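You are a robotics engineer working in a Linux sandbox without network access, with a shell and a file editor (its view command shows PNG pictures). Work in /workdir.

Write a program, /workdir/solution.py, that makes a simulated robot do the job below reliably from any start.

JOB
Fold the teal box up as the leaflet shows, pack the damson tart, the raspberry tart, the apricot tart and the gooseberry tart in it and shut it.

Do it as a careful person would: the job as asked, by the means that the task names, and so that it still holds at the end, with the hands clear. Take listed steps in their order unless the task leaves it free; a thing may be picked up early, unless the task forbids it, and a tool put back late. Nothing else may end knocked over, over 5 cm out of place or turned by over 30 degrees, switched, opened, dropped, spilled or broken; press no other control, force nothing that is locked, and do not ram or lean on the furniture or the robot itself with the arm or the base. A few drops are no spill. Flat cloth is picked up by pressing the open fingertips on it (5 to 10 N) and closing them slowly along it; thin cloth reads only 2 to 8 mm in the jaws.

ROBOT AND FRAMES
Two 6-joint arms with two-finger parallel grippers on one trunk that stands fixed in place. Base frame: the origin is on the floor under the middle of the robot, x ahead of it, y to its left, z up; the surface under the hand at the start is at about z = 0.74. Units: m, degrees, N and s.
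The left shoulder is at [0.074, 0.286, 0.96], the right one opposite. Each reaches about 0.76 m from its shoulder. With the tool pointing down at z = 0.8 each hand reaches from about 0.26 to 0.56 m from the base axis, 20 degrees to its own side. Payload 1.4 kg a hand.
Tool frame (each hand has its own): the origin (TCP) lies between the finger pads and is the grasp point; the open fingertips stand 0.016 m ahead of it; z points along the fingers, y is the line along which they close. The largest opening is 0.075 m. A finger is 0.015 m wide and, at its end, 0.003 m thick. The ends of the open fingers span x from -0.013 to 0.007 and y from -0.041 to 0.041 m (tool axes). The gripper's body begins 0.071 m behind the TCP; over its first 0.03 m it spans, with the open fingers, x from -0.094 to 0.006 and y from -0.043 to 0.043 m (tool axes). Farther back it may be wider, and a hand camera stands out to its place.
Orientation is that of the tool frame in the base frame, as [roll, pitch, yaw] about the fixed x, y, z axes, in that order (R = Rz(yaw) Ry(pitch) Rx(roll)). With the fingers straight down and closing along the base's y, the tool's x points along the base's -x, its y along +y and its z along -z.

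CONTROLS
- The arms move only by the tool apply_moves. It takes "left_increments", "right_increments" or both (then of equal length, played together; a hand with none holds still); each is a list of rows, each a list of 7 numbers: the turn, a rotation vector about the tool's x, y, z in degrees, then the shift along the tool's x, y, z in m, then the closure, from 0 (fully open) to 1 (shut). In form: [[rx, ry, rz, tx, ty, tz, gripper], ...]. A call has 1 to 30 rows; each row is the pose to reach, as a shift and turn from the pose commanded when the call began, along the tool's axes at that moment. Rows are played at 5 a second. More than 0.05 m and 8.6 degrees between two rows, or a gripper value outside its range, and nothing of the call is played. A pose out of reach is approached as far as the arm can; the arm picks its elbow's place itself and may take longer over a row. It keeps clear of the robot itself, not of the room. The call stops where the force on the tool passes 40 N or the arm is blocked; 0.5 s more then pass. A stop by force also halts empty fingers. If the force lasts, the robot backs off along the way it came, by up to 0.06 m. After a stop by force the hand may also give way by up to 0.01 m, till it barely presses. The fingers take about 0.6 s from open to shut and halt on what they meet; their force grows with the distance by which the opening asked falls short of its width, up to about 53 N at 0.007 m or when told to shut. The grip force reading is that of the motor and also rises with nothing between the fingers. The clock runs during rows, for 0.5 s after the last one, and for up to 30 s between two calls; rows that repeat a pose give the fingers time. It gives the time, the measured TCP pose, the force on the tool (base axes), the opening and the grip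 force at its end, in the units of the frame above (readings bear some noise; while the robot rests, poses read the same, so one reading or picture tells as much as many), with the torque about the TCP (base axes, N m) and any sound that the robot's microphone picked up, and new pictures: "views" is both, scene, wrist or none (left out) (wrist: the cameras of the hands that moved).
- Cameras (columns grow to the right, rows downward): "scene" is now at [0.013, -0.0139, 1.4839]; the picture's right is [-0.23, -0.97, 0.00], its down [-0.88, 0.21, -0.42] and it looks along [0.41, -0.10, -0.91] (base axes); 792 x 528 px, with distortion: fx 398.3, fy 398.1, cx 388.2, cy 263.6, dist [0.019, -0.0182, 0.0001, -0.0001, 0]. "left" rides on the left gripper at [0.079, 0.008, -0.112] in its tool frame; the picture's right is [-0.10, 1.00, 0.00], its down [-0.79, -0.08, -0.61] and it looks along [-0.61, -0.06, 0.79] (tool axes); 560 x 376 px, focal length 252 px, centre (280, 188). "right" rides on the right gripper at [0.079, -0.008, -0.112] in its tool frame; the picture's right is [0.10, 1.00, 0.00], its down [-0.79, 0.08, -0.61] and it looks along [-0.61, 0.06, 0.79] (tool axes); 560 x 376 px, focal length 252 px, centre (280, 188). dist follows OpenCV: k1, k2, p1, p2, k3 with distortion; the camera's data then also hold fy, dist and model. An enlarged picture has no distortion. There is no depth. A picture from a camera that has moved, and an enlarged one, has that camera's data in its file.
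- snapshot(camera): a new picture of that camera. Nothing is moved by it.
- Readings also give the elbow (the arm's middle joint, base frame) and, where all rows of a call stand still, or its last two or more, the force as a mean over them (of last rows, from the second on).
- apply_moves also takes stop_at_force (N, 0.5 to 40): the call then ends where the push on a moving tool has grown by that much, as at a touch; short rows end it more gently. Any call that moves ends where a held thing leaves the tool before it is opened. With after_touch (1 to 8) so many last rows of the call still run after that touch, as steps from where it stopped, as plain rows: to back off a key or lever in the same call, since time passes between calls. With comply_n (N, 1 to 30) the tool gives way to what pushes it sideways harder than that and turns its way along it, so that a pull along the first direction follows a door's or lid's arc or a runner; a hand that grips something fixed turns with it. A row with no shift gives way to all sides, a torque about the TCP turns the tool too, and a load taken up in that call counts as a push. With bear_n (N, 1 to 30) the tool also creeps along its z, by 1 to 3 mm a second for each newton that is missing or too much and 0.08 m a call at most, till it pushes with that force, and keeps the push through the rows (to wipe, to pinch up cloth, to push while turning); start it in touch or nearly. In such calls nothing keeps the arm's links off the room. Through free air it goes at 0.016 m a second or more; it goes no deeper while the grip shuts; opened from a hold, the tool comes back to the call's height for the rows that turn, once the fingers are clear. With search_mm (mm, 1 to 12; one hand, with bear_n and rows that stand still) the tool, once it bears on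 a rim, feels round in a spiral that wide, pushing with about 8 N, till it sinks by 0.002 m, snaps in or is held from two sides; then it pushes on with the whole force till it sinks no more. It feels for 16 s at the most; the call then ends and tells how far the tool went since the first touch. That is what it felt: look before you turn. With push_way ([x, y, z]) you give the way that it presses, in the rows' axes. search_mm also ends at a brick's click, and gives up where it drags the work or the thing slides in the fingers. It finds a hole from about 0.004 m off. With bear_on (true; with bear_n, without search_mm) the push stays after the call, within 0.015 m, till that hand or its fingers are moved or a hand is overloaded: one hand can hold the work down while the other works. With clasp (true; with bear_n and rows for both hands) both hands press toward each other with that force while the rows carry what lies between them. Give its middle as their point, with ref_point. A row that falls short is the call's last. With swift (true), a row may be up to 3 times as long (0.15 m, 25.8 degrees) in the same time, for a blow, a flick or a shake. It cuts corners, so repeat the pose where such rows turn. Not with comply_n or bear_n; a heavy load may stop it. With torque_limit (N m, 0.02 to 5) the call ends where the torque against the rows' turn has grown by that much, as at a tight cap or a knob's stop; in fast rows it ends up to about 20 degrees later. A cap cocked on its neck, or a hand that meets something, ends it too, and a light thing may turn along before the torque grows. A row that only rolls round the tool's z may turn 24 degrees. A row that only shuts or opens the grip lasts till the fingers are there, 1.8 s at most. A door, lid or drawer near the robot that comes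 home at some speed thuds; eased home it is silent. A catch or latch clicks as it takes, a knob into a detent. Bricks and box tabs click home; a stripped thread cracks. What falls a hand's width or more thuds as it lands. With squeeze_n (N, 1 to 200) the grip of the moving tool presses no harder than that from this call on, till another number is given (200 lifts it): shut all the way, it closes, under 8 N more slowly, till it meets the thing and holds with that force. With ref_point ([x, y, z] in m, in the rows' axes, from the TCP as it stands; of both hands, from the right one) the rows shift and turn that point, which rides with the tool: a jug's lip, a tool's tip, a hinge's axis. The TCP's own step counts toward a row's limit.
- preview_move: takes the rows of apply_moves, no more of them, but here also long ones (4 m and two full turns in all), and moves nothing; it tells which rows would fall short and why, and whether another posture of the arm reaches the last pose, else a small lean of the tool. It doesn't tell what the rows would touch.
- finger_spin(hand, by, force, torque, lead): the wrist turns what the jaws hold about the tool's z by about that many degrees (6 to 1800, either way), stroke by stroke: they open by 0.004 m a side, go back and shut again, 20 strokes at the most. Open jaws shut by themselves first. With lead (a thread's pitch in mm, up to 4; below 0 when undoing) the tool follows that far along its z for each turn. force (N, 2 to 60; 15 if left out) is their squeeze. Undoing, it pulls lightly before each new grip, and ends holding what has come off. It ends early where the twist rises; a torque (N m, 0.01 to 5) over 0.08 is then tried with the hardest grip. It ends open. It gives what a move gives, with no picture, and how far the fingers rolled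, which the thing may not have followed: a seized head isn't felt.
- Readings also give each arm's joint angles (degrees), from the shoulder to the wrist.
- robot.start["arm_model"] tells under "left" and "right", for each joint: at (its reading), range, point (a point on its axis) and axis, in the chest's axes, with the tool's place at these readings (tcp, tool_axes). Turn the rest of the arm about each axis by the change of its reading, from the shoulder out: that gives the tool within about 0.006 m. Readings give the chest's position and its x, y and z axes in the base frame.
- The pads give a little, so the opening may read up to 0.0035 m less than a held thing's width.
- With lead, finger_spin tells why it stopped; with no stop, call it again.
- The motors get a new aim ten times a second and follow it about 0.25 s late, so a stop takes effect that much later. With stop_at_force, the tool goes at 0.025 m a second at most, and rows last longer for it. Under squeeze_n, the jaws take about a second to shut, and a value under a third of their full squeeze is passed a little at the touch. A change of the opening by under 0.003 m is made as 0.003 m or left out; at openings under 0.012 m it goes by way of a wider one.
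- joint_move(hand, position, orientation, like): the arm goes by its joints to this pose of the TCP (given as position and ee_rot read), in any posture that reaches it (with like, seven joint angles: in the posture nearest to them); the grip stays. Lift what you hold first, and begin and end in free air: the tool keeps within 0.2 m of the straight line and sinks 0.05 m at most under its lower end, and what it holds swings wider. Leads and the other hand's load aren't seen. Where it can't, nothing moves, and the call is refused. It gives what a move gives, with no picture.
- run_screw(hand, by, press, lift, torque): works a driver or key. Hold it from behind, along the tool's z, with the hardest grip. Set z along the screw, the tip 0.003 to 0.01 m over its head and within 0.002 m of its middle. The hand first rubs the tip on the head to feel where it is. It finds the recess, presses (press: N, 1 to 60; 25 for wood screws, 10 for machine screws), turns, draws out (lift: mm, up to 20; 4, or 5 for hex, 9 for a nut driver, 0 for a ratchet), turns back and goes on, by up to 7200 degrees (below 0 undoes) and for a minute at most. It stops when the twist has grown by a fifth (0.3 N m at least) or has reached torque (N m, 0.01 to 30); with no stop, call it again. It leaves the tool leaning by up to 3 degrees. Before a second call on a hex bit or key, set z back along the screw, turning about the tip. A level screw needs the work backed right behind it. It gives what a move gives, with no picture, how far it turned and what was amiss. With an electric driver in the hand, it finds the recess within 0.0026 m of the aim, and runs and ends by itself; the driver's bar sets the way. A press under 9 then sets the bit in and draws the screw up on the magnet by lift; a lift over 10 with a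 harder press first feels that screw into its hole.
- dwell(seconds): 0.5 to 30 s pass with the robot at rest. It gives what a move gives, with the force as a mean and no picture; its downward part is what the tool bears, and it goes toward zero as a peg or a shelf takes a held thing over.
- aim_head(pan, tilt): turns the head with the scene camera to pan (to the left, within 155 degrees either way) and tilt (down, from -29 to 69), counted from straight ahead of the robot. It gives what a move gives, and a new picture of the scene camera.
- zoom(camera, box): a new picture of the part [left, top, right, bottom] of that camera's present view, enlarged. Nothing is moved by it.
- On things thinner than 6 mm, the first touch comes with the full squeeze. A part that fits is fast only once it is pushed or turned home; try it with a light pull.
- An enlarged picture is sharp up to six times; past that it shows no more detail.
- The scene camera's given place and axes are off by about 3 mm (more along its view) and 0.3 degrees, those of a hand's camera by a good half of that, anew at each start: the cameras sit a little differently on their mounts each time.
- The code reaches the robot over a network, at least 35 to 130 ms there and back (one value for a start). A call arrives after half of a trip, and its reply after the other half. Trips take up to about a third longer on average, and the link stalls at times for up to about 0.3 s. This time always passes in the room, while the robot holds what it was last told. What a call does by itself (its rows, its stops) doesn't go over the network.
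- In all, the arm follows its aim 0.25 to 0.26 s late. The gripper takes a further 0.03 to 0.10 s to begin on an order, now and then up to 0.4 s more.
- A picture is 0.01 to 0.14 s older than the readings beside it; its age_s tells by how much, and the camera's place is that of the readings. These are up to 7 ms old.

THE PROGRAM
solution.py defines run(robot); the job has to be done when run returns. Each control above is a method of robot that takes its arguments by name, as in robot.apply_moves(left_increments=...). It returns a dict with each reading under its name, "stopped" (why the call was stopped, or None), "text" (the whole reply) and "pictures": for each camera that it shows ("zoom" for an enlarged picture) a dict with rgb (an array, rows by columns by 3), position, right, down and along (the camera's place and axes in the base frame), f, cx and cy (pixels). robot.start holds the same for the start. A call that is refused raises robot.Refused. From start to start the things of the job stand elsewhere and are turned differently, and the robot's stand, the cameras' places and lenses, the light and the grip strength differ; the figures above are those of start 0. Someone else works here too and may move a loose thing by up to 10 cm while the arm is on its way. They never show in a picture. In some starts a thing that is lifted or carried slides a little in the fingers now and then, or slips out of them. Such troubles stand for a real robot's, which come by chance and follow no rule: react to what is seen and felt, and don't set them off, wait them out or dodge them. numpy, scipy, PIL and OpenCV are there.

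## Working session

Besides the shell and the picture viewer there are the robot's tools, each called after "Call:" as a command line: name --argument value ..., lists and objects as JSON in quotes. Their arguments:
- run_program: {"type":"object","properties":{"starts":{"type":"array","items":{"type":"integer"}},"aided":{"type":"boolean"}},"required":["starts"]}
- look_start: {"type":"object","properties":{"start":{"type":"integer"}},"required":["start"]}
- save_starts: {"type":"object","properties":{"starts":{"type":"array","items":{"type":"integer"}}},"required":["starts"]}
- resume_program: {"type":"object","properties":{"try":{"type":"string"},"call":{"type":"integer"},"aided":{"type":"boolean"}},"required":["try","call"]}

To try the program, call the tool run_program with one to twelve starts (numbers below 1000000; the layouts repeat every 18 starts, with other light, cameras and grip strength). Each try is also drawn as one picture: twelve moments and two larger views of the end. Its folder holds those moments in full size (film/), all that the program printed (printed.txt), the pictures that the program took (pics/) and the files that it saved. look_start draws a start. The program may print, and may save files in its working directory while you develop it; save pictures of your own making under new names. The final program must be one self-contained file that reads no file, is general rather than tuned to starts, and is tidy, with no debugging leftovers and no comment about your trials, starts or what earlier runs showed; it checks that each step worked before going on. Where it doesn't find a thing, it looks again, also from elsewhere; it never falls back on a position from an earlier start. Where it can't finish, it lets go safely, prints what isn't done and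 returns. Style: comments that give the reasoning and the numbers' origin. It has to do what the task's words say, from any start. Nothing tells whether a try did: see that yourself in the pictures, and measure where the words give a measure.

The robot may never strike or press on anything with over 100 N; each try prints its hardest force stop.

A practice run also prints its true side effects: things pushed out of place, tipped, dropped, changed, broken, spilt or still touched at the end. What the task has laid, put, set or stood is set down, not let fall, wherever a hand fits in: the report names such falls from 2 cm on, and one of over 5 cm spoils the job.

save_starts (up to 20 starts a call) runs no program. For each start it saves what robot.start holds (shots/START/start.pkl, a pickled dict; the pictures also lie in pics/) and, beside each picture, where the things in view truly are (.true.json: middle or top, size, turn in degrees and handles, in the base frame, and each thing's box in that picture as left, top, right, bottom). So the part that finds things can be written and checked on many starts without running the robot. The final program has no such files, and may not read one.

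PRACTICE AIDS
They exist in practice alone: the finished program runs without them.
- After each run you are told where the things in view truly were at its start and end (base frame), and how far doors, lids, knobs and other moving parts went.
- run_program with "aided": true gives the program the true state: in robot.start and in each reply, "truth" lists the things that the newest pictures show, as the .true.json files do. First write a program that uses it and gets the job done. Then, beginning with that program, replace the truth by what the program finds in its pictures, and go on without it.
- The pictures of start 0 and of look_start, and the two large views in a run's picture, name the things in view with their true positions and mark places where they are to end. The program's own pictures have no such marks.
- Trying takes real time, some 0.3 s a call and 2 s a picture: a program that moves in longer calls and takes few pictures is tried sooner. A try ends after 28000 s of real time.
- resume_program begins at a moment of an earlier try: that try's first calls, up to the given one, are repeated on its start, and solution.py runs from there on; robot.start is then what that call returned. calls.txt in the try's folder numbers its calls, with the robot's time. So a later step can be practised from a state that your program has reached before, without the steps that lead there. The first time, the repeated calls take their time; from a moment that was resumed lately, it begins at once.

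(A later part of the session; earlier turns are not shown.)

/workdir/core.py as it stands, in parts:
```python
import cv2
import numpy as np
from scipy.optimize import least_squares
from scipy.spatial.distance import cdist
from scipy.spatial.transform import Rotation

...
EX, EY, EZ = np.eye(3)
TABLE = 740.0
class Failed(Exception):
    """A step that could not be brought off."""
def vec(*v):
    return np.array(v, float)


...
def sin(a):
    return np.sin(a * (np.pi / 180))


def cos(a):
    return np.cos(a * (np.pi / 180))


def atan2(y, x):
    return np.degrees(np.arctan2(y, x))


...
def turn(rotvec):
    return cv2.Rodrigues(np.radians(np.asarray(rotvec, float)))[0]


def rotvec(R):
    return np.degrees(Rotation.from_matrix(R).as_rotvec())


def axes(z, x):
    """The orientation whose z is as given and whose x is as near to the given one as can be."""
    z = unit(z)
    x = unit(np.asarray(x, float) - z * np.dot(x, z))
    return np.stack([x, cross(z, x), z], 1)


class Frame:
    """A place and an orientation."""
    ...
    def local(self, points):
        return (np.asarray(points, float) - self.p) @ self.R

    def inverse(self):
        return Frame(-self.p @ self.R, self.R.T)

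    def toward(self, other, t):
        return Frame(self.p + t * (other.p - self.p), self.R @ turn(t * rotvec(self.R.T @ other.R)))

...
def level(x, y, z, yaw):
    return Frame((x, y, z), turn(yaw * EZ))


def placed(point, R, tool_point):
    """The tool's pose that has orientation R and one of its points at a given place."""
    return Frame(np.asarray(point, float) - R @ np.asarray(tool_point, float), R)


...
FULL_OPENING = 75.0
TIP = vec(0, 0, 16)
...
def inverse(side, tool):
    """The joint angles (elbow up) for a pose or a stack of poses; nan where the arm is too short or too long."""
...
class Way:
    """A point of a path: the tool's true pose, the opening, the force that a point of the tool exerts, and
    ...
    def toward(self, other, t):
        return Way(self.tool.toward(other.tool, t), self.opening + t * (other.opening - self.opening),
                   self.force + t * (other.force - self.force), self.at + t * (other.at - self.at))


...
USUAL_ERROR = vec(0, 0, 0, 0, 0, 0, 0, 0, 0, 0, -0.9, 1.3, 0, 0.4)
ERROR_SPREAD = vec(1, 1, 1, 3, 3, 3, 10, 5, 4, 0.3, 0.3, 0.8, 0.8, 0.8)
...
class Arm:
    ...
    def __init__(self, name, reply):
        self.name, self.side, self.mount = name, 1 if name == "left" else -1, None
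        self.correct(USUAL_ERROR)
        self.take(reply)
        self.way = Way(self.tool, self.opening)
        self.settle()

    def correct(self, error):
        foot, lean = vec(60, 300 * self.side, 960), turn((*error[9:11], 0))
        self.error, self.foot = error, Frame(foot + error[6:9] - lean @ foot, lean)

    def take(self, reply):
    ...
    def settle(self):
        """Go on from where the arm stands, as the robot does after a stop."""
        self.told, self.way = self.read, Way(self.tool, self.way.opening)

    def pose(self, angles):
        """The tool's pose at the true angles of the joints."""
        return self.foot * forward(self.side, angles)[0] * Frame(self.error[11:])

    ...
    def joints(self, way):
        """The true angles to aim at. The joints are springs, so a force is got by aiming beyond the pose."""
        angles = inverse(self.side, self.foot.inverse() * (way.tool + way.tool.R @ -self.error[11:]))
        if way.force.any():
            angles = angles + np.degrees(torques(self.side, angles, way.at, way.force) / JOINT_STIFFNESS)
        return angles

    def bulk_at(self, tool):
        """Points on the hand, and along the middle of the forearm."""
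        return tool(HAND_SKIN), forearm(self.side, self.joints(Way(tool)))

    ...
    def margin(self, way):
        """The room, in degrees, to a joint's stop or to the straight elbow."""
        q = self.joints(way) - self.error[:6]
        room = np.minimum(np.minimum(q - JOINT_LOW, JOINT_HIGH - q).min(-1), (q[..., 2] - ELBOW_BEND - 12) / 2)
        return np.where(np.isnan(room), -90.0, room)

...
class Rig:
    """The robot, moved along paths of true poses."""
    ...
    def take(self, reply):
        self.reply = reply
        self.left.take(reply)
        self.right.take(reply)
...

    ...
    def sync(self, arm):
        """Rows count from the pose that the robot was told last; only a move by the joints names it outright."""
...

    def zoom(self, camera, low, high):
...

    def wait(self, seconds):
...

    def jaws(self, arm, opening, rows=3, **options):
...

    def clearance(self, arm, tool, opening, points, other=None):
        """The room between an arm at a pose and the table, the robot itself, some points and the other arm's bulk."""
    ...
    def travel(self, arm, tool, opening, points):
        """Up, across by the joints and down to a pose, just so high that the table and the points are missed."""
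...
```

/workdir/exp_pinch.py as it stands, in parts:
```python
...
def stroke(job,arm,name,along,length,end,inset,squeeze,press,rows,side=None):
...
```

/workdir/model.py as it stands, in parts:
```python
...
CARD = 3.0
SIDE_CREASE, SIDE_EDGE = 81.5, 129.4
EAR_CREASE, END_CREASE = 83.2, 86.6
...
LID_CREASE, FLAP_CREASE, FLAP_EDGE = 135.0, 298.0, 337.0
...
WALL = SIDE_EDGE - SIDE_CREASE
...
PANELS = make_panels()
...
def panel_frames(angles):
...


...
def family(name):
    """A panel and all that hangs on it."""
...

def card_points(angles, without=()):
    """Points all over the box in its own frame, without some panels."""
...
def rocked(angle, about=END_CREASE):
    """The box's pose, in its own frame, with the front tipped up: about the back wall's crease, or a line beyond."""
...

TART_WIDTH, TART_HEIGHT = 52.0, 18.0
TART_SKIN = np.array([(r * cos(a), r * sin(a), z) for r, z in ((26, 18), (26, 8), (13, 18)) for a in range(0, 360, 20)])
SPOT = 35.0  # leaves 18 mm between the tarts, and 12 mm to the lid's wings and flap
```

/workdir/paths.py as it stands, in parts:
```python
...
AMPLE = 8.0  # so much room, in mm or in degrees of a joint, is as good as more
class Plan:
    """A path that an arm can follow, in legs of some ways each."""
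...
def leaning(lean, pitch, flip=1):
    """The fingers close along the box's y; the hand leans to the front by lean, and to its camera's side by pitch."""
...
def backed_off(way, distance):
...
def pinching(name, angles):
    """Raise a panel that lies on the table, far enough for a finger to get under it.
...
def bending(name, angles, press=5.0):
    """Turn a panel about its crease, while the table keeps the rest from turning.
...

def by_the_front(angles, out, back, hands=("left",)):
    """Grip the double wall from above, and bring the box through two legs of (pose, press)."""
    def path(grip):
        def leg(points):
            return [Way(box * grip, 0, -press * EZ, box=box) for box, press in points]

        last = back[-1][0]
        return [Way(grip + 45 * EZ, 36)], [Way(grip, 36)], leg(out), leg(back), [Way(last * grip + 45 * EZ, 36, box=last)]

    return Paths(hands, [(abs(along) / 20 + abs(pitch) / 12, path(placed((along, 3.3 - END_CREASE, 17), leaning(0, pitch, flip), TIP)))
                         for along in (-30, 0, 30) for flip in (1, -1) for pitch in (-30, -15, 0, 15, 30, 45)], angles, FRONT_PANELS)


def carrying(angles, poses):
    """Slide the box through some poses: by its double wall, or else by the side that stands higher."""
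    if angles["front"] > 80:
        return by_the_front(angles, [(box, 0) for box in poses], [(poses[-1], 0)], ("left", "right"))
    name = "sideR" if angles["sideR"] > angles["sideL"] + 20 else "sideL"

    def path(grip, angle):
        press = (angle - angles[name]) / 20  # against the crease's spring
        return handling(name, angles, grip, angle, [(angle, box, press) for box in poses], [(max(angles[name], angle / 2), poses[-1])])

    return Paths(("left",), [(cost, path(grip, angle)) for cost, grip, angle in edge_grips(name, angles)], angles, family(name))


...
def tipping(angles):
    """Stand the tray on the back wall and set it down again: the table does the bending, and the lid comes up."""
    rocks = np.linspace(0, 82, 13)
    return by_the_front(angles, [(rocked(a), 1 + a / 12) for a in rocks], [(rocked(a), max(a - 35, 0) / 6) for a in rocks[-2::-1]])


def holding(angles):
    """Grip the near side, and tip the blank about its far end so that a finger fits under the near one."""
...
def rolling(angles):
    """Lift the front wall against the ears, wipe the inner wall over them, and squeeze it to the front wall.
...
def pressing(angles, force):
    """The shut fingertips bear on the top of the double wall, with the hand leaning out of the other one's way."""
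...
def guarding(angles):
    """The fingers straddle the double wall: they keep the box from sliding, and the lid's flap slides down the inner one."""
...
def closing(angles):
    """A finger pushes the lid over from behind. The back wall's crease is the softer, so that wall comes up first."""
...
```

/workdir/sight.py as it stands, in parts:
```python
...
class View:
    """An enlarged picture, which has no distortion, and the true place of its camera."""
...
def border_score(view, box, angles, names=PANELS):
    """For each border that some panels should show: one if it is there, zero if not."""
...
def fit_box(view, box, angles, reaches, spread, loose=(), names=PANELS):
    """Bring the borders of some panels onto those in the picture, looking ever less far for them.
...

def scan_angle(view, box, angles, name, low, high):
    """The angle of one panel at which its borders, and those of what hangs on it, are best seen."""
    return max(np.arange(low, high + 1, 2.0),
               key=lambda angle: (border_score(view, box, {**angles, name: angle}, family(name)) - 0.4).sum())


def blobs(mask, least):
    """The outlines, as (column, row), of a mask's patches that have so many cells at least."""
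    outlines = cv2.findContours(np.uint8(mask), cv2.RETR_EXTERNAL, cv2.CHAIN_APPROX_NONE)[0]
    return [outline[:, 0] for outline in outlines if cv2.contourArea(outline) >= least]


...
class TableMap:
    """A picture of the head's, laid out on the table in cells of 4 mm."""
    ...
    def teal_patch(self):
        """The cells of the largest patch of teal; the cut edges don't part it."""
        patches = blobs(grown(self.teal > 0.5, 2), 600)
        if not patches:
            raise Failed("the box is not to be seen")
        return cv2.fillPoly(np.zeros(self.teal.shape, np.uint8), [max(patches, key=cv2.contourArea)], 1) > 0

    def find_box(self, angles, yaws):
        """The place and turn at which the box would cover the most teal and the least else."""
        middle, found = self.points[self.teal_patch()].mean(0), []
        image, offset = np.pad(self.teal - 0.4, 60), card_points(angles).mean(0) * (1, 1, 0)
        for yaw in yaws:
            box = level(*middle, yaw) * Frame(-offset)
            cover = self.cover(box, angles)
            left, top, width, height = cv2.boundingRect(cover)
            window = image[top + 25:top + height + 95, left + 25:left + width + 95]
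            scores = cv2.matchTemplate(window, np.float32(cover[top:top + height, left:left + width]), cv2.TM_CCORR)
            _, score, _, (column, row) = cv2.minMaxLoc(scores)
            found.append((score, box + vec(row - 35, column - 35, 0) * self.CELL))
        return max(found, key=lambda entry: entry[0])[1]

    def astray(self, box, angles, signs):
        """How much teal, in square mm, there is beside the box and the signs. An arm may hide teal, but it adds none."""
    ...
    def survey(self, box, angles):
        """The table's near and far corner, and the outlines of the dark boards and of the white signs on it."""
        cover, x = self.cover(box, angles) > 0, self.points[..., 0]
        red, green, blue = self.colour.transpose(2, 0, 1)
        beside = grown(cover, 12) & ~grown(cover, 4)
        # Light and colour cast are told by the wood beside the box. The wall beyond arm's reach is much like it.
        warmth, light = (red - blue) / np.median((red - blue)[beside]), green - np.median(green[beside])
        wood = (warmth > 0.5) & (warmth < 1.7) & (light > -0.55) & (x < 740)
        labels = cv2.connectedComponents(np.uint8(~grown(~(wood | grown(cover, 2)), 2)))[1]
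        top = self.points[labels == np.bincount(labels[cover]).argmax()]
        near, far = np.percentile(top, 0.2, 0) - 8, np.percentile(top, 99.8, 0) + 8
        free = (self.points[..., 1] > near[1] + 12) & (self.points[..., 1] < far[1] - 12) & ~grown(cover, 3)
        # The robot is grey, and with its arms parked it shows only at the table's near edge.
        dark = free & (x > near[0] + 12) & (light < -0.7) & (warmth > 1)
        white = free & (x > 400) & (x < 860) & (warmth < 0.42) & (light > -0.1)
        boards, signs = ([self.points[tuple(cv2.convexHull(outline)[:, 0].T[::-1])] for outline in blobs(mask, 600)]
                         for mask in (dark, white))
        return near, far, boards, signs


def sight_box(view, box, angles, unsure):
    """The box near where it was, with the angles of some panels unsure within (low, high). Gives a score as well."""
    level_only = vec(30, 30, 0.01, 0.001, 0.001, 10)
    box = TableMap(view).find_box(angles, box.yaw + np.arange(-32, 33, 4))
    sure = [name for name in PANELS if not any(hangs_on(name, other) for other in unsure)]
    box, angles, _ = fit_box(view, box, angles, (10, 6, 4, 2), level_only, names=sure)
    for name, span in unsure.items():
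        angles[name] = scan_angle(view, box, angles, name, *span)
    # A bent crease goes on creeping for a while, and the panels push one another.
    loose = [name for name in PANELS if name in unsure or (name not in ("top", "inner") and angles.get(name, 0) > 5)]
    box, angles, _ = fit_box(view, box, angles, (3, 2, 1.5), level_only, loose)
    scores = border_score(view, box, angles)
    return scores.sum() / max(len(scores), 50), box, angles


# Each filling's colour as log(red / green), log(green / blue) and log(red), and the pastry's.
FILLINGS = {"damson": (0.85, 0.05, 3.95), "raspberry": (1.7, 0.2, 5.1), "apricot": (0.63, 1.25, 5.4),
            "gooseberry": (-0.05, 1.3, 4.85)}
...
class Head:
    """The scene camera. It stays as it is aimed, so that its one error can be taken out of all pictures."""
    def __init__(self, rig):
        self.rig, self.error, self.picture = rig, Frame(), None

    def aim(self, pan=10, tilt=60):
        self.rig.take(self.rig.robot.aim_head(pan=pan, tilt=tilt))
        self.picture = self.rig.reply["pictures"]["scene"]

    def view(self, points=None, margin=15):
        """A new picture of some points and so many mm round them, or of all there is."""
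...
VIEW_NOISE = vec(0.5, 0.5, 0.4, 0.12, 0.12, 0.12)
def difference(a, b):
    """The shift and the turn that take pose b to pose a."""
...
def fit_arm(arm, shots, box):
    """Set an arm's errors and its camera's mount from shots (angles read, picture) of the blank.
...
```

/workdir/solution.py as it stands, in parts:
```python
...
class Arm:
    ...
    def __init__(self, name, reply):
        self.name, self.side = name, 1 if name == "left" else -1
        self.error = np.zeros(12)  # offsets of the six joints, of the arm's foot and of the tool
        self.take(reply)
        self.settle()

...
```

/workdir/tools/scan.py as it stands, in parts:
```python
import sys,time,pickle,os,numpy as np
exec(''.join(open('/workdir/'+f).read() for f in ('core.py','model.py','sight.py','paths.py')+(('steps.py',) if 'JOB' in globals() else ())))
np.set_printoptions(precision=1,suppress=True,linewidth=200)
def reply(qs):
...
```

```bash
cd /workdir && python3 - <<'E'
s=open('paths.py').read()
s=s.replace('''def by_the_front(angles, out, back, hands=("left",)):
    """Grip the double wall from above, and bring the box through two legs of (pose, press)."""''','''def by_the_front(angles, hands, height, out, back):
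    """Grip the double wall from above, down to a height, and bring the box through two legs of (pose, press)."""''')
s=s.replace("placed((along, 3.3 - END_CREASE, 17), leaning(0, pitch, flip), TIP)","placed((along, 3.3 - END_CREASE, height), leaning(0, pitch, flip), TIP)")
s=s.replace('''        return by_the_front(angles, [(box, 0) for box in poses], [(poses[-1], 0)], ("left", "right"))''','''        return by_the_front(angles, ("left", "right"), TART_HEIGHT + 11, [(box, 0) for box in poses], [(poses[-1], 0)])''')
s=s.replace('''    return by_the_front(angles, [(rocked(a), 1 + a / 12) for a in rocks], [(rocked(a), max(a - 35, 0) / 6) for a in rocks[-2::-1]])''','''    return by_the_front(angles, ("left",), 17, [(rocked(a), 1 + a / 12) for a in rocks],
                        [(rocked(a), max(a - 35, 0) / 6) for a in rocks[-2::-1]])''')
s+='''

def tart_grip(place, heading, pitch):
    """The pads are on the tart's middle, and the fingers' lowest corner is 4 mm over its underside."""
    return placed(place + (4 + 7 * cos(pitch) + 6 * sin(pitch)) * EZ, turn(heading * EZ) @ leaning(0, pitch), (0, 0, 9))


class Packing:
    """The paths by which some tarts, given by their places, could be carried into the box one after the other."""

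    NARROW = TART_WIDTH + 10  # the opening between the walls and the other tarts

    def __init__(self, tarts, packed, angles):
        self.tarts, self.card = tarts, np.vstack([card_points(angles)] + [TART_SKIN + place for place in packed])
        self.spots = [spot for spot in SPOTS if all(np.linalg.norm(spot - place) > TART_WIDTH + 2 for place in packed)]

    def best(self, rig, box, things, least, other=None):
        """The plan for the first tart, if all have one. The spots that are hardest to reach are filled first."""
        card, spots, plans = box(self.card), [tuple(box(spot)) for spot in self.spots], []

        def around(place):
            return np.vstack([card, things[(things[:, 2] > place[2] + 2) & (np.hypot(*(things - place)[:, :2].T) > 30)]])

        @functools.cache
        def grip(arm, pitch, place):
            """The best (room, heading, opening) at a place."""
            points, found = around(place), []
            opening = self.NARROW if np.abs(box.local(place)).max() < END_CREASE else FULL_OPENING
            for heading in sorted(range(-120, 121, 15), key=abs):
                tools, room = [tart_grip(place + rise * EZ, heading - 15 * arm.side, pitch) for rise in (0, 20, 45, 65)], AMPLE
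                for tool in tools[::-1]:
                    if room >= least:
                        room = min(room, arm.margin(Way(tool)))
                        room = min(room, rig.clearance(arm, tool, opening, points) + 2) if room >= least else room
                if room >= least:
                    found.append((room - abs(heading) / 60, heading - 15 * arm.side, opening))
                if found and max(found)[0] > AMPLE - abs(heading) / 60 - 1:
                    break
            return max(found, default=None)

        def carry(arm, pitch, start, spot):
            (_, first, opening), (_, last, _) = grip(arm, pitch, tuple(start)), grip(arm, pitch, spot)

            def way(place, t, opening=0.0):
                return Way(tart_grip(place, first + t * (last - first), pitch), opening)

            # No higher than the other tarts and the walls ask for, so that a slip would be a short fall.
            ways = []
            for t in np.linspace(0, 1, 13):
                place = start + t * (spot - start)
                near = np.abs(box.local(place)[:2]).max() < 175
                ways.append(way(vec(*place[:2], TABLE + (WALL + 13 if near else BOARD + TART_HEIGHT + 10)), t))
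            points = around(start)
            if all(arm.margin(way) > least / 2 and rig.clearance(arm, way.tool, TART_WIDTH, points) > least for way in ways):
                return ([way(start + 45 * EZ, 0, opening)], [way(start, 0, opening)], ways, [way(spot - EZ / 2, 1)],
                        [way(spot + 65 * EZ, 1, self.NARROW)])

        for start in self.tarts:
            options = []
            for arm, pitch in itertools.product((rig.right, rig.left), (0, 12, 24, 36, 44)):
                pick = grip(arm, pitch, tuple(start))
                for spot in spots if pick else ():
                    if put := grip(arm, pitch, spot):
                        merit = min(pick[0], put[0]) - pitch / 8
                        options.append((merit + np.linalg.norm(spot - arm.foot((60, 300 * arm.side, TABLE))) / 8, merit, arm, pitch, spot))
            for _, merit, arm, pitch, spot in sorted(options, key=lambda option: -option[0]):
                if legs := carry(arm, pitch, start, spot):
                    plans.append(Plan(merit, arm, legs))
                    spots.remove(spot)
                    break
            else:
                return None
        return Plan(min(plan.merit for plan in plans), plans[0].arm, plans[0].legs)
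'''
open('paths.py','w').write(s)
s=open('model.py').read()
s=s.replace("TART_WIDTH, TART_HEIGHT = 52.0, 18.0\n","TART_WIDTH, TART_HEIGHT, BOARD = 52.0, 18.0, 12.0\n")
s=s.replace("SPOT = 35.0  # leaves 18 mm between the tarts, and 12 mm to the lid's wings and flap","# These leave 18 mm between the tarts, and 12 mm to the lid's wings and flap.\nSPOTS = [vec(x, y, CARD) for x in (-35, 35) for y in (-35, 35)]")
open('model.py','w').write(s)
s=open('core.py').read()
s=s.replace("import cv2\n","import functools\nimport itertools\n\nimport cv2\n",1)
open('core.py','w').write(s)

s=open('sight.py').read()
a=s.index('def scan_angle('); b=s.index('def blobs(')
s=s[:a]+s[b:]
a=s.index('def sight_box('); b=s.index("# Each filling's colour")
s=s[:a]+'''LEVEL_ONLY = vec(30, 30, 0.01, 0.001, 0.001, 10)


def sight_box(view, box, angles, guesses):
    """(score, box, angles) from a box that is roughly placed, and guesses at the angles of some panels."""
    unsure = {member for guess in guesses for name in guess for member in family(name)}
    box = fit_box(view, box, angles, (10, 6, 4, 2), LEVEL_ONLY, names=[name for name in PANELS if name not in unsure])[0]
    if guesses:
        angles = {**angles, **max(guesses, key=lambda guess: (border_score(view, box, {**angles, **guess}, unsure) - 0.4).sum())}
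    # A bent crease goes on creeping for a while, and the panels push one another.
    loose = [name for name in PANELS if name not in ("base", "top", "inner") and (name in unsure or angles[name] > 5)]
    box, angles, _ = fit_box(view, box, angles, (3, 2, 1.5), LEVEL_ONLY, loose)
    scores = border_score(view, box, angles)
    return scores.sum() / max(len(scores), 50), box, angles


'''+s[b:]
s=s.replace('''    def find_box(self, angles, yaws):
        """The place and turn at which the box would cover the most teal and the least else."""
        middle, found = self.points[self.teal_patch()].mean(0), []
        image, offset = np.pad(self.teal - 0.4, 60), card_points(angles).mean(0) * (1, 1, 0)
        for yaw in yaws:
            box = level(*middle, yaw) * Frame(-offset)
''','''    def find_box(self, angles, near=None):
        """The place and turn at which the box would cover the most teal and the least else: near a place, or anywhere."""
        image, offset, found = np.pad(self.teal - 0.4, 60), card_points(angles).mean(0) * (1, 1, 0), []
        middle = near(offset) if near else self.points[self.teal_patch()].mean(0)
        for yaw in near.yaw + np.arange(-42, 43, 3) if near else range(-180, 180, 4):
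            box = level(*middle, yaw) * Frame(-offset)
''')
open('sight.py','w').write(s)
E
cat > steps.py <<'E'


# ---------------------------------------------------------------- the job

# Where the box best lies for each part of the job, as (x, y, yaw): from charts of the arms' reach.
WALLS, BACK, NEAR_WING, PACKING = (345, 240, 0), (345, 200, 12), (420, 220, 30), (420, 140, 15)
DETOURS = sorted(itertools.product(range(-90, 91, 10), range(-80, 201, 20), range(-40, 41, 5)),
                 key=lambda detour: np.linalg.norm(vec(*detour) / (15, 30, 8)))
PARKED = vec(-72, 10, 80, 75, 90, 0)  # out to the side, where the head sees past the arm
GAZES = ((10, 60), (30, 56), (-15, 56))
SIGN_HEIGHT = 290.0
LOCKED = {"sideL": 89.0, "sideR": 89.0, "fearL": 90.0, "fearR": 90.0, "front": 90.0, "top": 86.0, "inner": 93.0}


def along(outline, spacing):
    return np.vstack([np.linspace(a, b, int(np.linalg.norm(b - a) / spacing) + 2) for a, b in zip(outline, np.roll(outline, -1, 0))])


def within(outline, place):
    return cv2.pointPolygonTest(np.float32(outline[:, :2]), tuple(map(float, place[:2])), False) > 0


def merit(plans):
    return min(plan.merit for plan in plans) if plans else -np.inf


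class Job:
    def __init__(self, robot):
        self.rig, self.troubles = Rig(robot), (Failed, robot.Refused)
        self.left, self.right, self.head = self.rig.left, self.rig.right, Head(self.rig)
        self.box, self.angles, self.guesses = None, dict.fromkeys(PANELS, 0.0), []
        self.edge, self.boards, self.signs, self.tarts = 0.0, [], [], {}
        self.things = np.zeros((0, 3))

    # ------------------------------------------------------------ looking

    def look(self):
        """Find the box, its panels' angles and what stands round it anew, with the arms out of the way."""
        self.park(self.left)
        self.park(self.right)
        for attempt, gaze in enumerate(GAZES[:1] + GAZES):
            self.head.aim(gaze)
            wide = self.head.view()
            table = TableMap(wide)
            box = table.find_box(self.angles, None if attempt else self.box)
            if box:
                score, box, angles = sight_box(self.head.view(box(card_points(self.angles)), 35), box, self.angles, self.guesses)
                if score > 0.55:
                    self.box, self.angles, self.guesses = box, angles, []
                    self.edge, self.boards, self.signs = table.survey(box, angles)
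                    self.tarts = {name: place for name in FILLINGS if (place := self.find_tart(wide, name)) is not None}
                    return self.take_stock()
            self.guesses = self.guesses or [{name: a} for name in PANELS if self.angles[name] > 5 for a in range(0, 121, 4)]
        raise Failed("the box is not to be seen")

    def find_tart(self, view, name, near=None):
        """A tart's place, in the box, on the board or on the table; None if the picture doesn't show it."""
        place = vec(430, 0, TABLE + BOARD) if near is None else near
        for reach, cell in ((480, 2.0) if near is None else (30, 1.0), (12, 0.7)):
            place, score = find_tart(view, name, place, reach, cell)
            inside = np.abs(self.box.local(place)[:2]).max() < SIDE_CREASE
            place[2] = TABLE + (CARD if inside else BOARD if any(within(board, place) for board in self.boards) else 0)
        return place if score > 0.33 else None

    def take_stock(self):
        """Points on all that stands round the box. A sign is taken for a wall on its foot, though it leans back."""
        things = [TART_SKIN + place for name, place in self.tarts.items() if not self.is_packed(name)]
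        things += [along(board, 8) + BOARD * EZ for board in self.boards]
        things += [along(sign, 20) + height * EZ for sign in self.signs for height in np.arange(0, SIGN_HEIGHT, 20)]
        things = np.vstack(things + [np.zeros((0, 3))])
        self.things = things[things[:, 0] < 760]

    def is_packed(self, name):
        """Whether a tart stands in the box, clear of where the wings and the flap will come down."""
        return name in self.tarts and np.abs(self.box.local(self.tarts[name])[:2]).max() < 45

    def expect(self, **angles):
        """Note the angle at which a panel should come to rest. The next look searches all others as well."""
        self.angles.update(angles)
        self.guesses += [{name: a} for name in angles for a in range(0, 125, 2)]

    def viewpoints(self, arm, count):
        """Poses from which a hand sees the blank, chosen to tell the most about the arm's errors."""
        random, points, found = np.random.default_rng(0), self.obstacles(), []
        for _ in range(4000):
            # The camera sees best 22 degrees off the tool's axis, just past the fingertips.
            target, distance = self.box((0, random.uniform(-90, 150), 0)), random.uniform(230, 400)
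            R = turn((*random.normal(0, 28, 2), 0)) @ turn(random.uniform(-120, 120) * EZ) @ axes(-EZ, -EX)
            tool = placed(target, R, vec(79, 0, -112) + distance * vec(-0.37, 0, 0.93))
            if (len(found) < 250 and R[2, 0] * 0.37 - R[2, 2] * 0.93 > 0.6 and tool(TIP)[2] > TABLE + 70
                    and arm.margin(Way(tool)) > 6 and self.rig.clearance(arm, tool, FULL_OPENING, points) > 50):
                q = arm.joints(Way(tool))
                # A turn of each joint, and a shift of the foot, move the tool so.
                slopes = np.c_[np.stack([difference(arm.pose(q + change), tool) for change in np.eye(6)], 1), np.eye(6, 3)]
                slopes /= VIEW_NOISE[:, None] * (distance / 250) ** 2
                found.append((q, slopes.T @ slopes))
        certainty, chosen = np.diag(ERROR_SPREAD[:9] ** -2.0), []
        while found and len(chosen) < count:
            q, gain = found.pop(int(np.argmax([np.linalg.slogdet(certainty + gain)[1] for _, gain in found])))
            certainty = certainty + gain
            chosen.append(q)
        tour = [arm.q]
        while chosen:
            tour.append(chosen.pop(int(np.argmin([np.abs(q - tour[-1]).max() for q in chosen]))))
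        return [arm.pose(q) for q in tour[1:]]

    def calibrate(self, arm):
        """Learn where a hand truly is, from its own camera's views of the flat blank."""
        box, shots, size = self.box, [], self.rig.robot.start["pictures"][arm.name]["rgb"].shape[1::-1]
        for tool in self.viewpoints(arm, 12):
            self.go(arm, Way(tool, FULL_OPENING))
            self.rig.wait(0.5)
            shots.append((arm.q, self.rig.zoom(arm.name, (0, 0), size)))
        self.look()
        if len(shots) < 8 or np.abs(difference(self.box, box)).max() > 2:
            raise Failed("the blank was moved meanwhile")
        arm.calibrated = fit_arm(arm, shots, box) >= 0.7 * len(shots)
        if not arm.calibrated:
            arm.correct(USUAL_ERROR)
        arm.take(self.rig.reply)
        arm.settle()
        self.rig.sync(arm)

    # ------------------------------------------------------------ getting about

    def obstacles(self):
        return np.vstack([self.things, self.box(card_points(self.angles))]) if self.box else self.things

    def go(self, arm, way):
        arm.parked = False
        self.rig.travel(arm, way.tool, way.opening, self.obstacles())

    def park(self, arm):
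        if not arm.parked:
            self.go(arm, Way(arm.pose(PARKED), arm.way.opening))
            self.rig.sync(arm)
            arm.parked = True

    def approach(self, plan):
        """Go to where a path begins, and see that nobody has moved the box meanwhile. Gives the arm and the other legs."""
        self.go(plan.arm, plan.legs[0][0])
        if TableMap(self.head.view(self.box(card_points(self.angles)), 60)).astray(self.box, self.angles, self.signs) > 700:
            raise Failed("the box has been moved")
        return plan.arm, *plan.legs[1:]

    def reach(self, arm, ways, **options):
        """A leg on which the hand should meet nothing hard."""
        if self.rig.move(arm, ways, **options):
            raise Failed("the %s hand met something" % arm.name)

    def withdraw(self):
        """Ease off, let go and draw each hand back along its fingers."""
        for arm in (self.right, self.left):
            if arm.tool(TIP)[2] < TABLE + 200 and not arm.parked:
                tool, opening = arm.tool, min(arm.opening + 16, FULL_OPENING)
                self.rig.move(arm, [Way(tool)])
                self.rig.jaws(arm, opening)
                self.rig.move(arm, [way for back in (20, 45) if arm.margin(way := backed_off(Way(tool, opening), back)) > -1], step=12)

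    def until(self, what, done, act, *details, tries=4):
        """Act until a new look shows the thing done."""
        for _ in range(tries):
            if done():
                return
            try:
                act(*details)
            except self.troubles as trouble:
                print("%s: %s" % (what, trouble))
                self.withdraw()
            self.look()
        if not done():
            raise Failed(what)

    # ------------------------------------------------------------ placing the box

    def choose(self, box, lots, least):
        """A plan from each lot of paths, for the box at a place. A second hand keeps clear of where the first one ends."""
        plans, other = [], None
        for lot in lots:
            plans.append(lot.best(self.rig, box, self.things, least, other))
            if not plans[-1]:
                return None
            other = plans[-1].arm.bulk_at(plans[-1].legs[-1][-1].tool) if plans[-1].arm is not getattr(lot, "alone", None) else None
        return plans

    def free_room(self):
        """A function that tells how far the box at a place, with its lid laid down, is from all else."""
        card = card_points({**self.angles, "back": 0, "lid": 0})
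        things = cKDTree(np.vstack([self.things[:, :2], (9000, 0)]))
        return lambda box: things.query(box(card)[:, :2], distance_upper_bound=50)[0].min()

    def place_for(self, station, lots):
        """The best of the free places near a station from which the paths can be followed, and its merit."""
        room, found = self.free_room(), []
        # The table has to bear the base and the lid, and the robot's stand hides what is nearer than 195 mm.
        borne = vec(*((x, y, 0) for x in (-SIDE_CREASE, SIDE_CREASE) for y in (-END_CREASE, FLAP_CREASE)))
        for detour in DETOURS:
            x, y, yaw = vec(*station) + detour
            box = level(x, y, TABLE, yaw)
            if box(borne)[:, 0].min() > max(self.edge + 5, 190) and room(box) > 15 and (plans := self.choose(box, lots, 3)):
                found.append((merit(plans) - np.linalg.norm(vec(*detour) / (30, 60, 16)), merit(plans), box))
            if len(found) == 5:
                break
        return max(found, key=lambda entry: entry[0], default=(0, -np.inf, None))[:0:-1]

    def arrange(self, station, *lots, content=4.0):
        """Plans for some lots of paths. The box stays where it is, unless it would lie much better near the station."""
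        for shifts in range(4):
            here = self.choose(self.box, lots, 1)
            if merit(here) >= content - 3 * shifts:
                return here
            goal, there = self.place_for(station, lots)
            if merit(here) >= there - 2 - 2 * shifts:
                break
            self.shift(goal)
            self.look()
        if here := self.choose(self.box, lots, 0):
            return here
        raise Failed("there is no place where the hands can get at the box")

    def shift(self, goal):
        """Slide the box toward a place, round what is in the way, as far as one grip reaches."""
        room, routes = self.free_room(), []
        middle = self.box.toward(goal, 0.5)
        for via in (middle, Frame(self.box.p, goal.R), Frame(goal.p, self.box.R), middle + 50 * EY, middle + -40 * EX):
            route = [a.toward(b, t) for a, b in ((self.box, via), (via, goal)) for t in np.linspace(0.2, 1, 5)]
            routes.append((min(*map(room, route), 12), route))
        spare, route = max(routes, key=lambda entry: entry[0])
        flat = max(self.angles["sideL"], self.angles["sideR"]) < 12
        for count in (10, 7, 5, 3) if spare > min(room(self.box), 6) - 2 else ():
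            poses = [Frame()] + [self.box.inverse() * pose for pose in route[:count]]
            if plan := (dragging if flat else carrying)(self.angles, poses).best(self.rig, self.box, self.things, 1):
                (self.drag if flat else self.handle)(plan)
                self.box = route[count - 1]
                if not flat and self.angles["front"] < 80:
                    self.guesses = [{name: a} for name in ("sideL", "sideR") for a in range(0, 125, 2)]
                return
        raise Failed("the box can't be brought to a better place")

    def drag(self, plan):
        arm, slide, away = self.approach(plan)
        self.reach(arm, slide[:1], step=8, squeeze_n=15)
        self.rig.move(arm, slide[1:], step=12)
        self.rig.move(arm, away)

    def handle(self, plan, seconds=0, squeeze=30):
        """Grip the card, go out along a path, stay there while the crease takes a set, come back and let go."""
        arm, around, out, back, away = self.approach(plan)
        self.reach(arm, around, step=10, squeeze_n=squeeze)
        self.rig.jaws(arm, 0, rows=1)
        self.rig.move(arm, out, step=18)
        if seconds:
            self.rig.wait(seconds)
        self.rig.move(arm, back)
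        self.rig.jaws(arm, away[0].opening, rows=2)
        self.rig.move(arm, away)

    # ------------------------------------------------------------ folding

    def pinch(self, name):
        # The flat blank can be dragged but not turned, and only roughly, so it stays wherever the hand can get at it.
        flat = max(self.angles["sideL"], self.angles["sideR"]) < 12
        station = (400, max(self.box.p[1], 180), self.box.yaw) if flat else WALLS
        plan, = self.arrange(station, pinching(name, self.angles), content=1 if flat else 4)
        rig, (arm, press, touch, stroke, release, away) = self.rig, self.approach(plan)
        self.expect(**{name: 16.0})
        self.reach(arm, press, step=5, squeeze_n=14)
        rig.move(arm, touch * 2, step=8)
        rig.jaws(arm, 0, rows=1)
        rig.move(arm, [Way(way.tool, 0, way.force, way.at) for way in stroke + stroke[-1:]])
        arm.way.opening = stroke[-1].opening
        rig.move(arm, release * 2, step=10)
        rig.move(arm, away, step=15)

    def bend(self, name, station, steadied=False):
        """Bend a panel; the right hand may steady the box meanwhile, where the table alone would let it turn."""
        lots = [pressing(self.angles, 6), bending(name, self.angles, 0)] if steadied else [bending(name, self.angles)]
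        plans = self.arrange(station, *lots)
        if steadied:
            self.press(plans[0])
        try:
            self.handle(plans[-1], 7)
        finally:
            self.expect(**{name: 82.0})
        if steadied:
            self.rig.move(self.right, plans[0].legs[0])

    def press(self, plan):
        arm, down = self.approach(plan)
        self.rig.move(arm, down + down[-1:], step=8, squeeze_n=15)

    def raise_side(self, name):
        if self.angles[name] < 13:
            self.pinch(name)
        else:
            self.bend(name, WALLS)

    def roll_front(self):
        holder, roller = self.arrange(WALLS, holding(self.angles), rolling(self.angles))
        rig, (left, around, tipped, upright) = self.rig, self.approach(holder)
        self.reach(left, around, step=10, squeeze_n=30)
        rig.jaws(left, 0, rows=1)
        rig.move(left, upright + tipped, step=8)
        right, (hover, under, roll, away) = roller.arm, roller.legs
        self.go(right, hover[0])
        self.reach(right, under, step=10, squeeze_n=30)
        self.angles.update(LOCKED)
        self.guesses = [{"front": front, "top": top, "inner": inner} for front in range(0, 96, 5)
                        for top, inner in ((0, 0), (20, 10), (45, 25), (61, 38), (75, 60), (86, 93))]
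        rig.move(left, upright, step=8)
        for way in roll:
            rig.move(right, [way], step=10)
        rig.jaws(right, 0)
        rig.jaws(right, 40)
        rig.move(right, away)
        if plan := pressing(self.angles, 12).best(rig, self.box, self.things, 0):
            self.go(right, plan.legs[0][0])
            rig.move(right, plan.legs[1] + plan.legs[1][-1:] * 2 + plan.legs[0], step=8, squeeze_n=15)
        rig.move(left, [Way(upright[0].tool, 0)])
        rig.jaws(left, 30)
        rig.move(left, [Way(upright[0].tool + 45 * EZ)])

    def raise_back(self):
        plan, = self.arrange(BACK, tipping(self.angles))
        try:
            self.handle(plan, 7, squeeze=40)
        finally:
            self.expect(back=32.0)

    # ------------------------------------------------------------ packing and shutting

    def pack(self, name):
        rig = self.rig
        if name not in self.tarts:
            self.head.turn_on()
            raise Failed("the tart is not to be seen")
        waiting = [place for other, place in self.tarts.items() if not self.is_packed(other)]
        packed = [self.box.local(place) for other, place in self.tarts.items() if self.is_packed(other)]
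        plan, = self.arrange(PACKING, Packing(waiting, packed, self.angles), content=0)
        arm, (hover, down, carry, put, away) = plan.arm, plan.legs
        self.go(arm, hover[0])
        rig.wait(0.5)
        size = rig.robot.start["pictures"][arm.name]["rgb"].shape[1::-1]
        place = self.find_tart(View(rig.zoom(arm.name, (0, 0), size), arm.tool * arm.mount), name, self.tarts[name])
        if place is None or np.linalg.norm(place - self.tarts[name]) > 12:
            raise Failed("the tart has been moved")
        shift = place - self.tarts[name]
        self.reach(arm, [Way(down[0].tool + shift)] * 2, step=10, squeeze_n=3)
        rig.jaws(arm, TART_WIDTH + 8, rows=1)
        rig.jaws(arm, 0, rows=1)
        rig.move(arm, carry, step=20)
        rig.move(arm, put * 2, step=8)
        rig.jaws(arm, away[0].opening)
        rig.move(arm, away, step=12)

    def shut(self):
        guard, closer = self.arrange(PACKING, guarding(self.angles), closing(self.angles))
        rig, (right, down) = self.rig, self.approach(guard)
        self.reach(right, down + down[-1:], step=8, squeeze_n=15)
        left, (hover, push, home, away) = closer.arm, closer.legs
        self.go(left, hover[0])
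        self.angles.update(back=90.0, lid=90.0)
        self.guesses = [{"back": back, "lid": lid} for back in range(30, 91, 10) for lid in range(-2, 95, 4)]
        rig.move(left, push, step=12)
        rig.move(right, [backed_off(down[-1], 45)], step=10)
        rig.move(left, home + home[-1:], step=8)
        rig.move(left, away, step=8)

    # ------------------------------------------------------------ the leaflet's steps

    def steps(self):
        """Each as (what is to be done, whether it is, how, details)."""
        def stands(name, least):
            return lambda: self.angles[name] > least

        steps = [("learning the %s arm" % arm.name, lambda arm=arm: arm.calibrated, self.calibrate, arm) for arm in (self.left, self.right)]
        steps += [("raising the sides", stands(name, 72), self.raise_side, name) for name in ("sideL", "sideR")]
        steps += [("turning the front ears in", stands(name, 74), self.bend, name, WALLS) for name in ("fearL", "fearR")]
        steps += [("rolling the front wall over", lambda: self.rig.clicks and self.angles["inner"] > 80, self.roll_front)]
        steps += [("turning the back ears in", stands(name, 76), self.bend, name, WALLS, True) for name in ("bearR", "bearL")]
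        steps += [("loosening the wings", stands(name, 12), self.pinch, name) for name in ("wingL", "wingR")]
        steps += [("raising the back wall", stands("back", 24), self.raise_back)]
        steps += [("folding the wings and the flap", stands(name, 79), self.bend, name, station)
                  for name, station in (("wingR", BACK), ("wingL", NEAR_WING), ("flap", PACKING))]
        steps += [("packing the %s tart" % name, lambda name=name: self.is_packed(name), self.pack, name) for name in FILLINGS]
        return steps + [("shutting the lid", stands("lid", 85), self.shut)]

    def begin(self):
        self.look()
        self.box = self.head.level(self.box)
        self.look()
E
python3 - <<'E'
s=open('/workdir/core.py').read()
s=s.replace("from scipy.spatial.distance import cdist\n","from scipy.spatial import cKDTree\nfrom scipy.spatial.distance import cdist\n")
s=s.replace('''        self.name, self.side, self.mount = name, 1 if name == "left" else -1, None
''','''        self.name, self.side = name, 1 if name == "left" else -1
        self.mount, self.calibrated, self.parked = None, False, False
''')
open('/workdir/core.py','w').write(s)
s=open('/workdir/sight.py').read()
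s=s.replace('''        self.rig, self.error, self.picture = rig, Frame(), None

    def aim(self, pan=10, tilt=60):
        self.rig.take(self.rig.robot.aim_head(pan=pan, tilt=tilt))
        self.picture = self.rig.reply["pictures"]["scene"]
''','''        self.rig, self.error, self.gaze, self.picture = rig, Frame(), None, None

    def aim(self, gaze):
        if gaze != self.gaze:
            self.rig.take(self.rig.robot.aim_head(pan=gaze[0], tilt=gaze[1]))
            self.gaze, self.picture = gaze, self.rig.reply["pictures"]["scene"]
''')
s=s.replace('''        if not patches:
            raise Failed("the box is not to be seen")
        return cv2.fillPoly(np.zeros(self.teal.shape, np.uint8), [max(patches, key=cv2.contourArea)], 1) > 0
''','''        return cv2.fillPoly(np.zeros(self.teal.shape, np.uint8), sorted(patches, key=cv2.contourArea)[-1:], 1) > 0
''')
s=s.replace('''        middle = near(offset) if near else self.points[self.teal_patch()].mean(0)
''','''        patch = self.points[self.teal_patch()]
        if not len(patch):
            return None
        middle = near(offset) if near else patch.mean(0)
''')
s=s.replace('''"""The table's near and far corner, and''','''"""How far ahead the table begins, and''')
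s=s.replace("        return near, far, boards, signs","        return near[0], boards, signs")
open('/workdir/sight.py','w').write(s)
E
cat > tools/build.sh <<'E'
cd /workdir && cat core.py model.py sight.py paths.py steps.py dev.py exp.py > solution.py && python3 -m pyflakes solution.py 2>/dev/null | head; python3 -c "exec(open('/workdir/solution.py').read())"
E
cat > dev.py <<'E'


# ---------------------------------------------------------------- practice only
import pickle, sys, time, traceback
np.set_printoptions(precision=1, suppress=True, linewidth=200)
NAMES = {'left side':'sideL','right side':'sideR','left front ear':'fearL','right front ear':'fearR','left back ear':'bearL','right back ear':'bearR',
         'front wall':'front','wall top':'top','inner wall':'inner','back wall':'back','lid':'lid','lid flap':'flap','left lid wing':'wingL','right lid wing':'wingR'}
MID = {'base':(0,0,0),'sideL':(-105.6,0,0),'sideR':(105.6,0,0),'fearL':(-106,-112.7,0),'fearR':(106,-112.7,0),'bearL':(-106,110.7,0),'bearR':(106,110.7,0),
       'front':(0,-110.7,0),'top':(0,-138.1,0),'back':(0,110.8,0),'lid':(0,216.5,0),'flap':(0,317.5,0)}
class Spy:
    """counts the calls and keeps the newest truth"""
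    def __init__(self, robot): self.robot, self.calls, self.truth, self.pics = robot, 0, robot.start.get('truth', []), 0; self.start, self.Refused = robot.start, robot.Refused
    def __getattr__(self, name):
        def call(**k):
            self.calls += 1
            r = getattr(self.robot, name)(**k)
            if r.get('truth'): self.truth = r['truth']
            if r.get('stopped'): say('   STOP %s: %s' % (name, r['stopped'][:150]))
            if 'thud' in r['text'].lower() or 'crack' in r['text'].lower(): say('   SOUND ' + r['text'][-200:])
            return r
        return call
LINES = []
def say(*a): print(*a); LINES.append(' '.join(map(str, a)))
TRUE = dict.fromkeys(PANELS, 0.0)
def truth(job):
    things = job.rig.robot.truth
    T = {t['name'][9:]: t for t in things if t['name'].startswith('teal box')}
    for k, n in NAMES.items():
        if k in T: TRUE[n] = T[k]['now']
    tarts = {t['name'].split()[0]: vec(*t['centre']) * 1000 - 9 * EZ for t in things if t['name'].endswith('tart')}
    F = panel_frames(TRUE); A, B = [], []
    for k, n in list(NAMES.items()) + [('', 'base')]:
        if k in T and n in MID: A.append(F[n](MID[n])[:2]); B.append(np.array(T[k]['centre'][:2]) * 1000)
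    if len(A) < 3: return None, TRUE, tarts
    A, B = np.array(A), np.array(B); a, b = A - A.mean(0), B - B.mean(0)
    yaw = atan2((a[:,0]*b[:,1]-a[:,1]*b[:,0]).sum(), (a*b).sum()); c = B.mean(0) - turn(yaw*EZ)[:2,:2] @ A.mean(0)
    return level(*c, 740, yaw), TRUE, tarts
SCORE = [0]
_sight_box = sight_box
def sight_box(*a):
    r = _sight_box(*a); SCORE[0] = r[0]
    if r[0] <= 0.55: say('   poor sight %.2f' % r[0])
    return r
VERBOSE = [0]; STATES = {}
def save(job):
    STATES[job.rig.robot.calls] = dict(job={k: v for k, v in vars(job).items() if k in ('box', 'angles', 'guesses', 'edge', 'boards', 'signs', 'tarts', 'things') or type(v) in (int, float, bool, dict, set)},
        arms=[{k: getattr(a, k) for k in ('error', 'mount', 'calibrated', 'parked')} for a in (job.left, job.right)], head=job.head.error, clicks=job.rig.clicks)
    def plain(v):
        if isinstance(v, Frame): return ('F', v.p.round(3).tolist(), rotvec(v.R).round(5).tolist())
        if isinstance(v, np.ndarray): return ('A', v.round(3).tolist())
        if isinstance(v, dict): return {k: plain(x) for k, x in v.items() if k != 'things'}
        if isinstance(v, list): return [plain(x) for x in v]
        return v.item() if isinstance(v, np.generic) else v
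    pickle.dump({k: plain(v) for k, v in STATES.items()}, open('states.pkl', 'wb'))
def restore(job, S):
    def rich(v):
        if isinstance(v, tuple) and v[0] == 'F': return Frame(v[1], turn(v[2]))
        if isinstance(v, tuple) and v[0] == 'A': return np.array(v[1])
        if isinstance(v, dict): return {k: rich(x) for k, x in v.items()}
        return [rich(x) for x in v] if isinstance(v, list) else v
    S = rich(S); vars(job).update(S['job']); job.head.error = S['head']; job.rig.clicks = S['clicks']; job.take_stock()
    for arm, a in zip((job.left, job.right), S['arms']):
        vars(arm).update(a); arm.correct(arm.error); arm.take(job.rig.reply); arm.settle(); arm.way.opening = 0 if arm.opening < 2 else arm.opening; job.rig.sync(arm)
def watch(job):
    look, move, choose, arrange, shift = job.look, job.rig.move, job.choose, job.arrange, job.shift
    shown = dict(job.angles)
    def looked():
        look(); box, T, tarts = truth(job); save(job)
        s = '#%d t%.0f s%.2f box %.0f %.0f %.0f' % (job.rig.robot.calls, job.rig.reply['clock'], SCORE[0], *job.box.p[:2], job.box.yaw)
        if box: s += ' err %.1f %.1f %.1f' % (*(job.box.p - box.p)[:2], job.box.yaw - box.yaw)
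        for k, v in job.angles.items():
            if abs(v - shown[k]) > 3 or (box and abs(v - T[k]) > 4 and k not in ('top', 'inner')): s += ' %s=%.0f' % (k, v) + ('(%.0f)' % T[k] if box else ''); shown[k] = v
        for k in FILLINGS:
            if k not in job.tarts: s += ' no-' + k
            elif k in tarts and np.abs(job.tarts[k] - tarts[k]).max() > 4: s += ' %s off %s' % (k, job.tarts[k] - tarts[k])
            elif job.is_packed(k) and k not in shown: s += ' %s at %s' % (k, job.box.local(job.tarts[k])[:2]); shown[k] = 1
        if len(job.boards) != 1 or len(job.signs) != 1: s += ' boards %d signs %d' % (len(job.boards), len(job.signs))
        say(s + (' clicks %d' % job.rig.clicks if job.rig.clicks != shown.get('c', 0) else '')); shown['c'] = job.rig.clicks
    def arranged(*a, **k):
        t = time.time(); plans = arrange(*a, **k); say('  %s %s %.0fs' % (sys._getframe(1).f_code.co_name, ' '.join('%s%.1f' % (p.arm.name[0], p.merit) for p in plans), time.time() - t)); return plans
    def shifted(goal): say('  shift to %.0f %.0f %.0f' % (*goal.p[:2], goal.yaw)); shift(goal)
    def traced(arm, ways, *a, **k):
        stop = move(arm, ways, *a, **k)
        f = sys._getframe(1)
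        while f.f_code.co_name in ('jaws', 'reach'): f = f.f_back
        if VERBOSE[0] and job.box and f.f_code.co_name != 'travel':
            w = arm.way; at = job.box.local(arm.tool(w.at)); e = at - job.box.local(w.tool(w.at)); old = dict(TRUE); T = truth(job)[1]
            print('    %s:%s at' % (f.f_code.co_name, arm.name[0]), at, 'e', e, 'F', (arm.force @ job.box.R).round(), 'o%.1f g%.0f' % (arm.opening, arm.grip),
                  ' '.join('%s=%.0f' % (k, v) for k, v in T.items() if abs(v - old[k]) > 1), 'CLICK' if 'click' in job.rig.reply['text'].lower() else '')
        return stop
    job.look, job.rig.move, job.arrange, job.shift = looked, traced, arranged, shifted
STATE = None
def run(robot):
    job = Job(Spy(robot)); watch(job); t = time.time()
    try:
        if STATE: restore(job, STATE)
        main(job)
    except Exception: say(traceback.format_exc()[-700:])
    print('END calls %d real %.0fs' % (job.rig.robot.calls, time.time() - t)); print('\n' * 1500 + '\n'.join(LINES[-TAIL:])[-400:])
TAIL = 2
def do(job, first=0, last=99):
    for what, done, *act in job.steps()[first:last]:
        if not done(): say('==', what)
        job.until(what, done, *act)
E
cat > exp.py <<'E'
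def main(job):
    job.begin()
E
sh tools/build.sh; python3 --version
```

```text
Python 3.13.15
```

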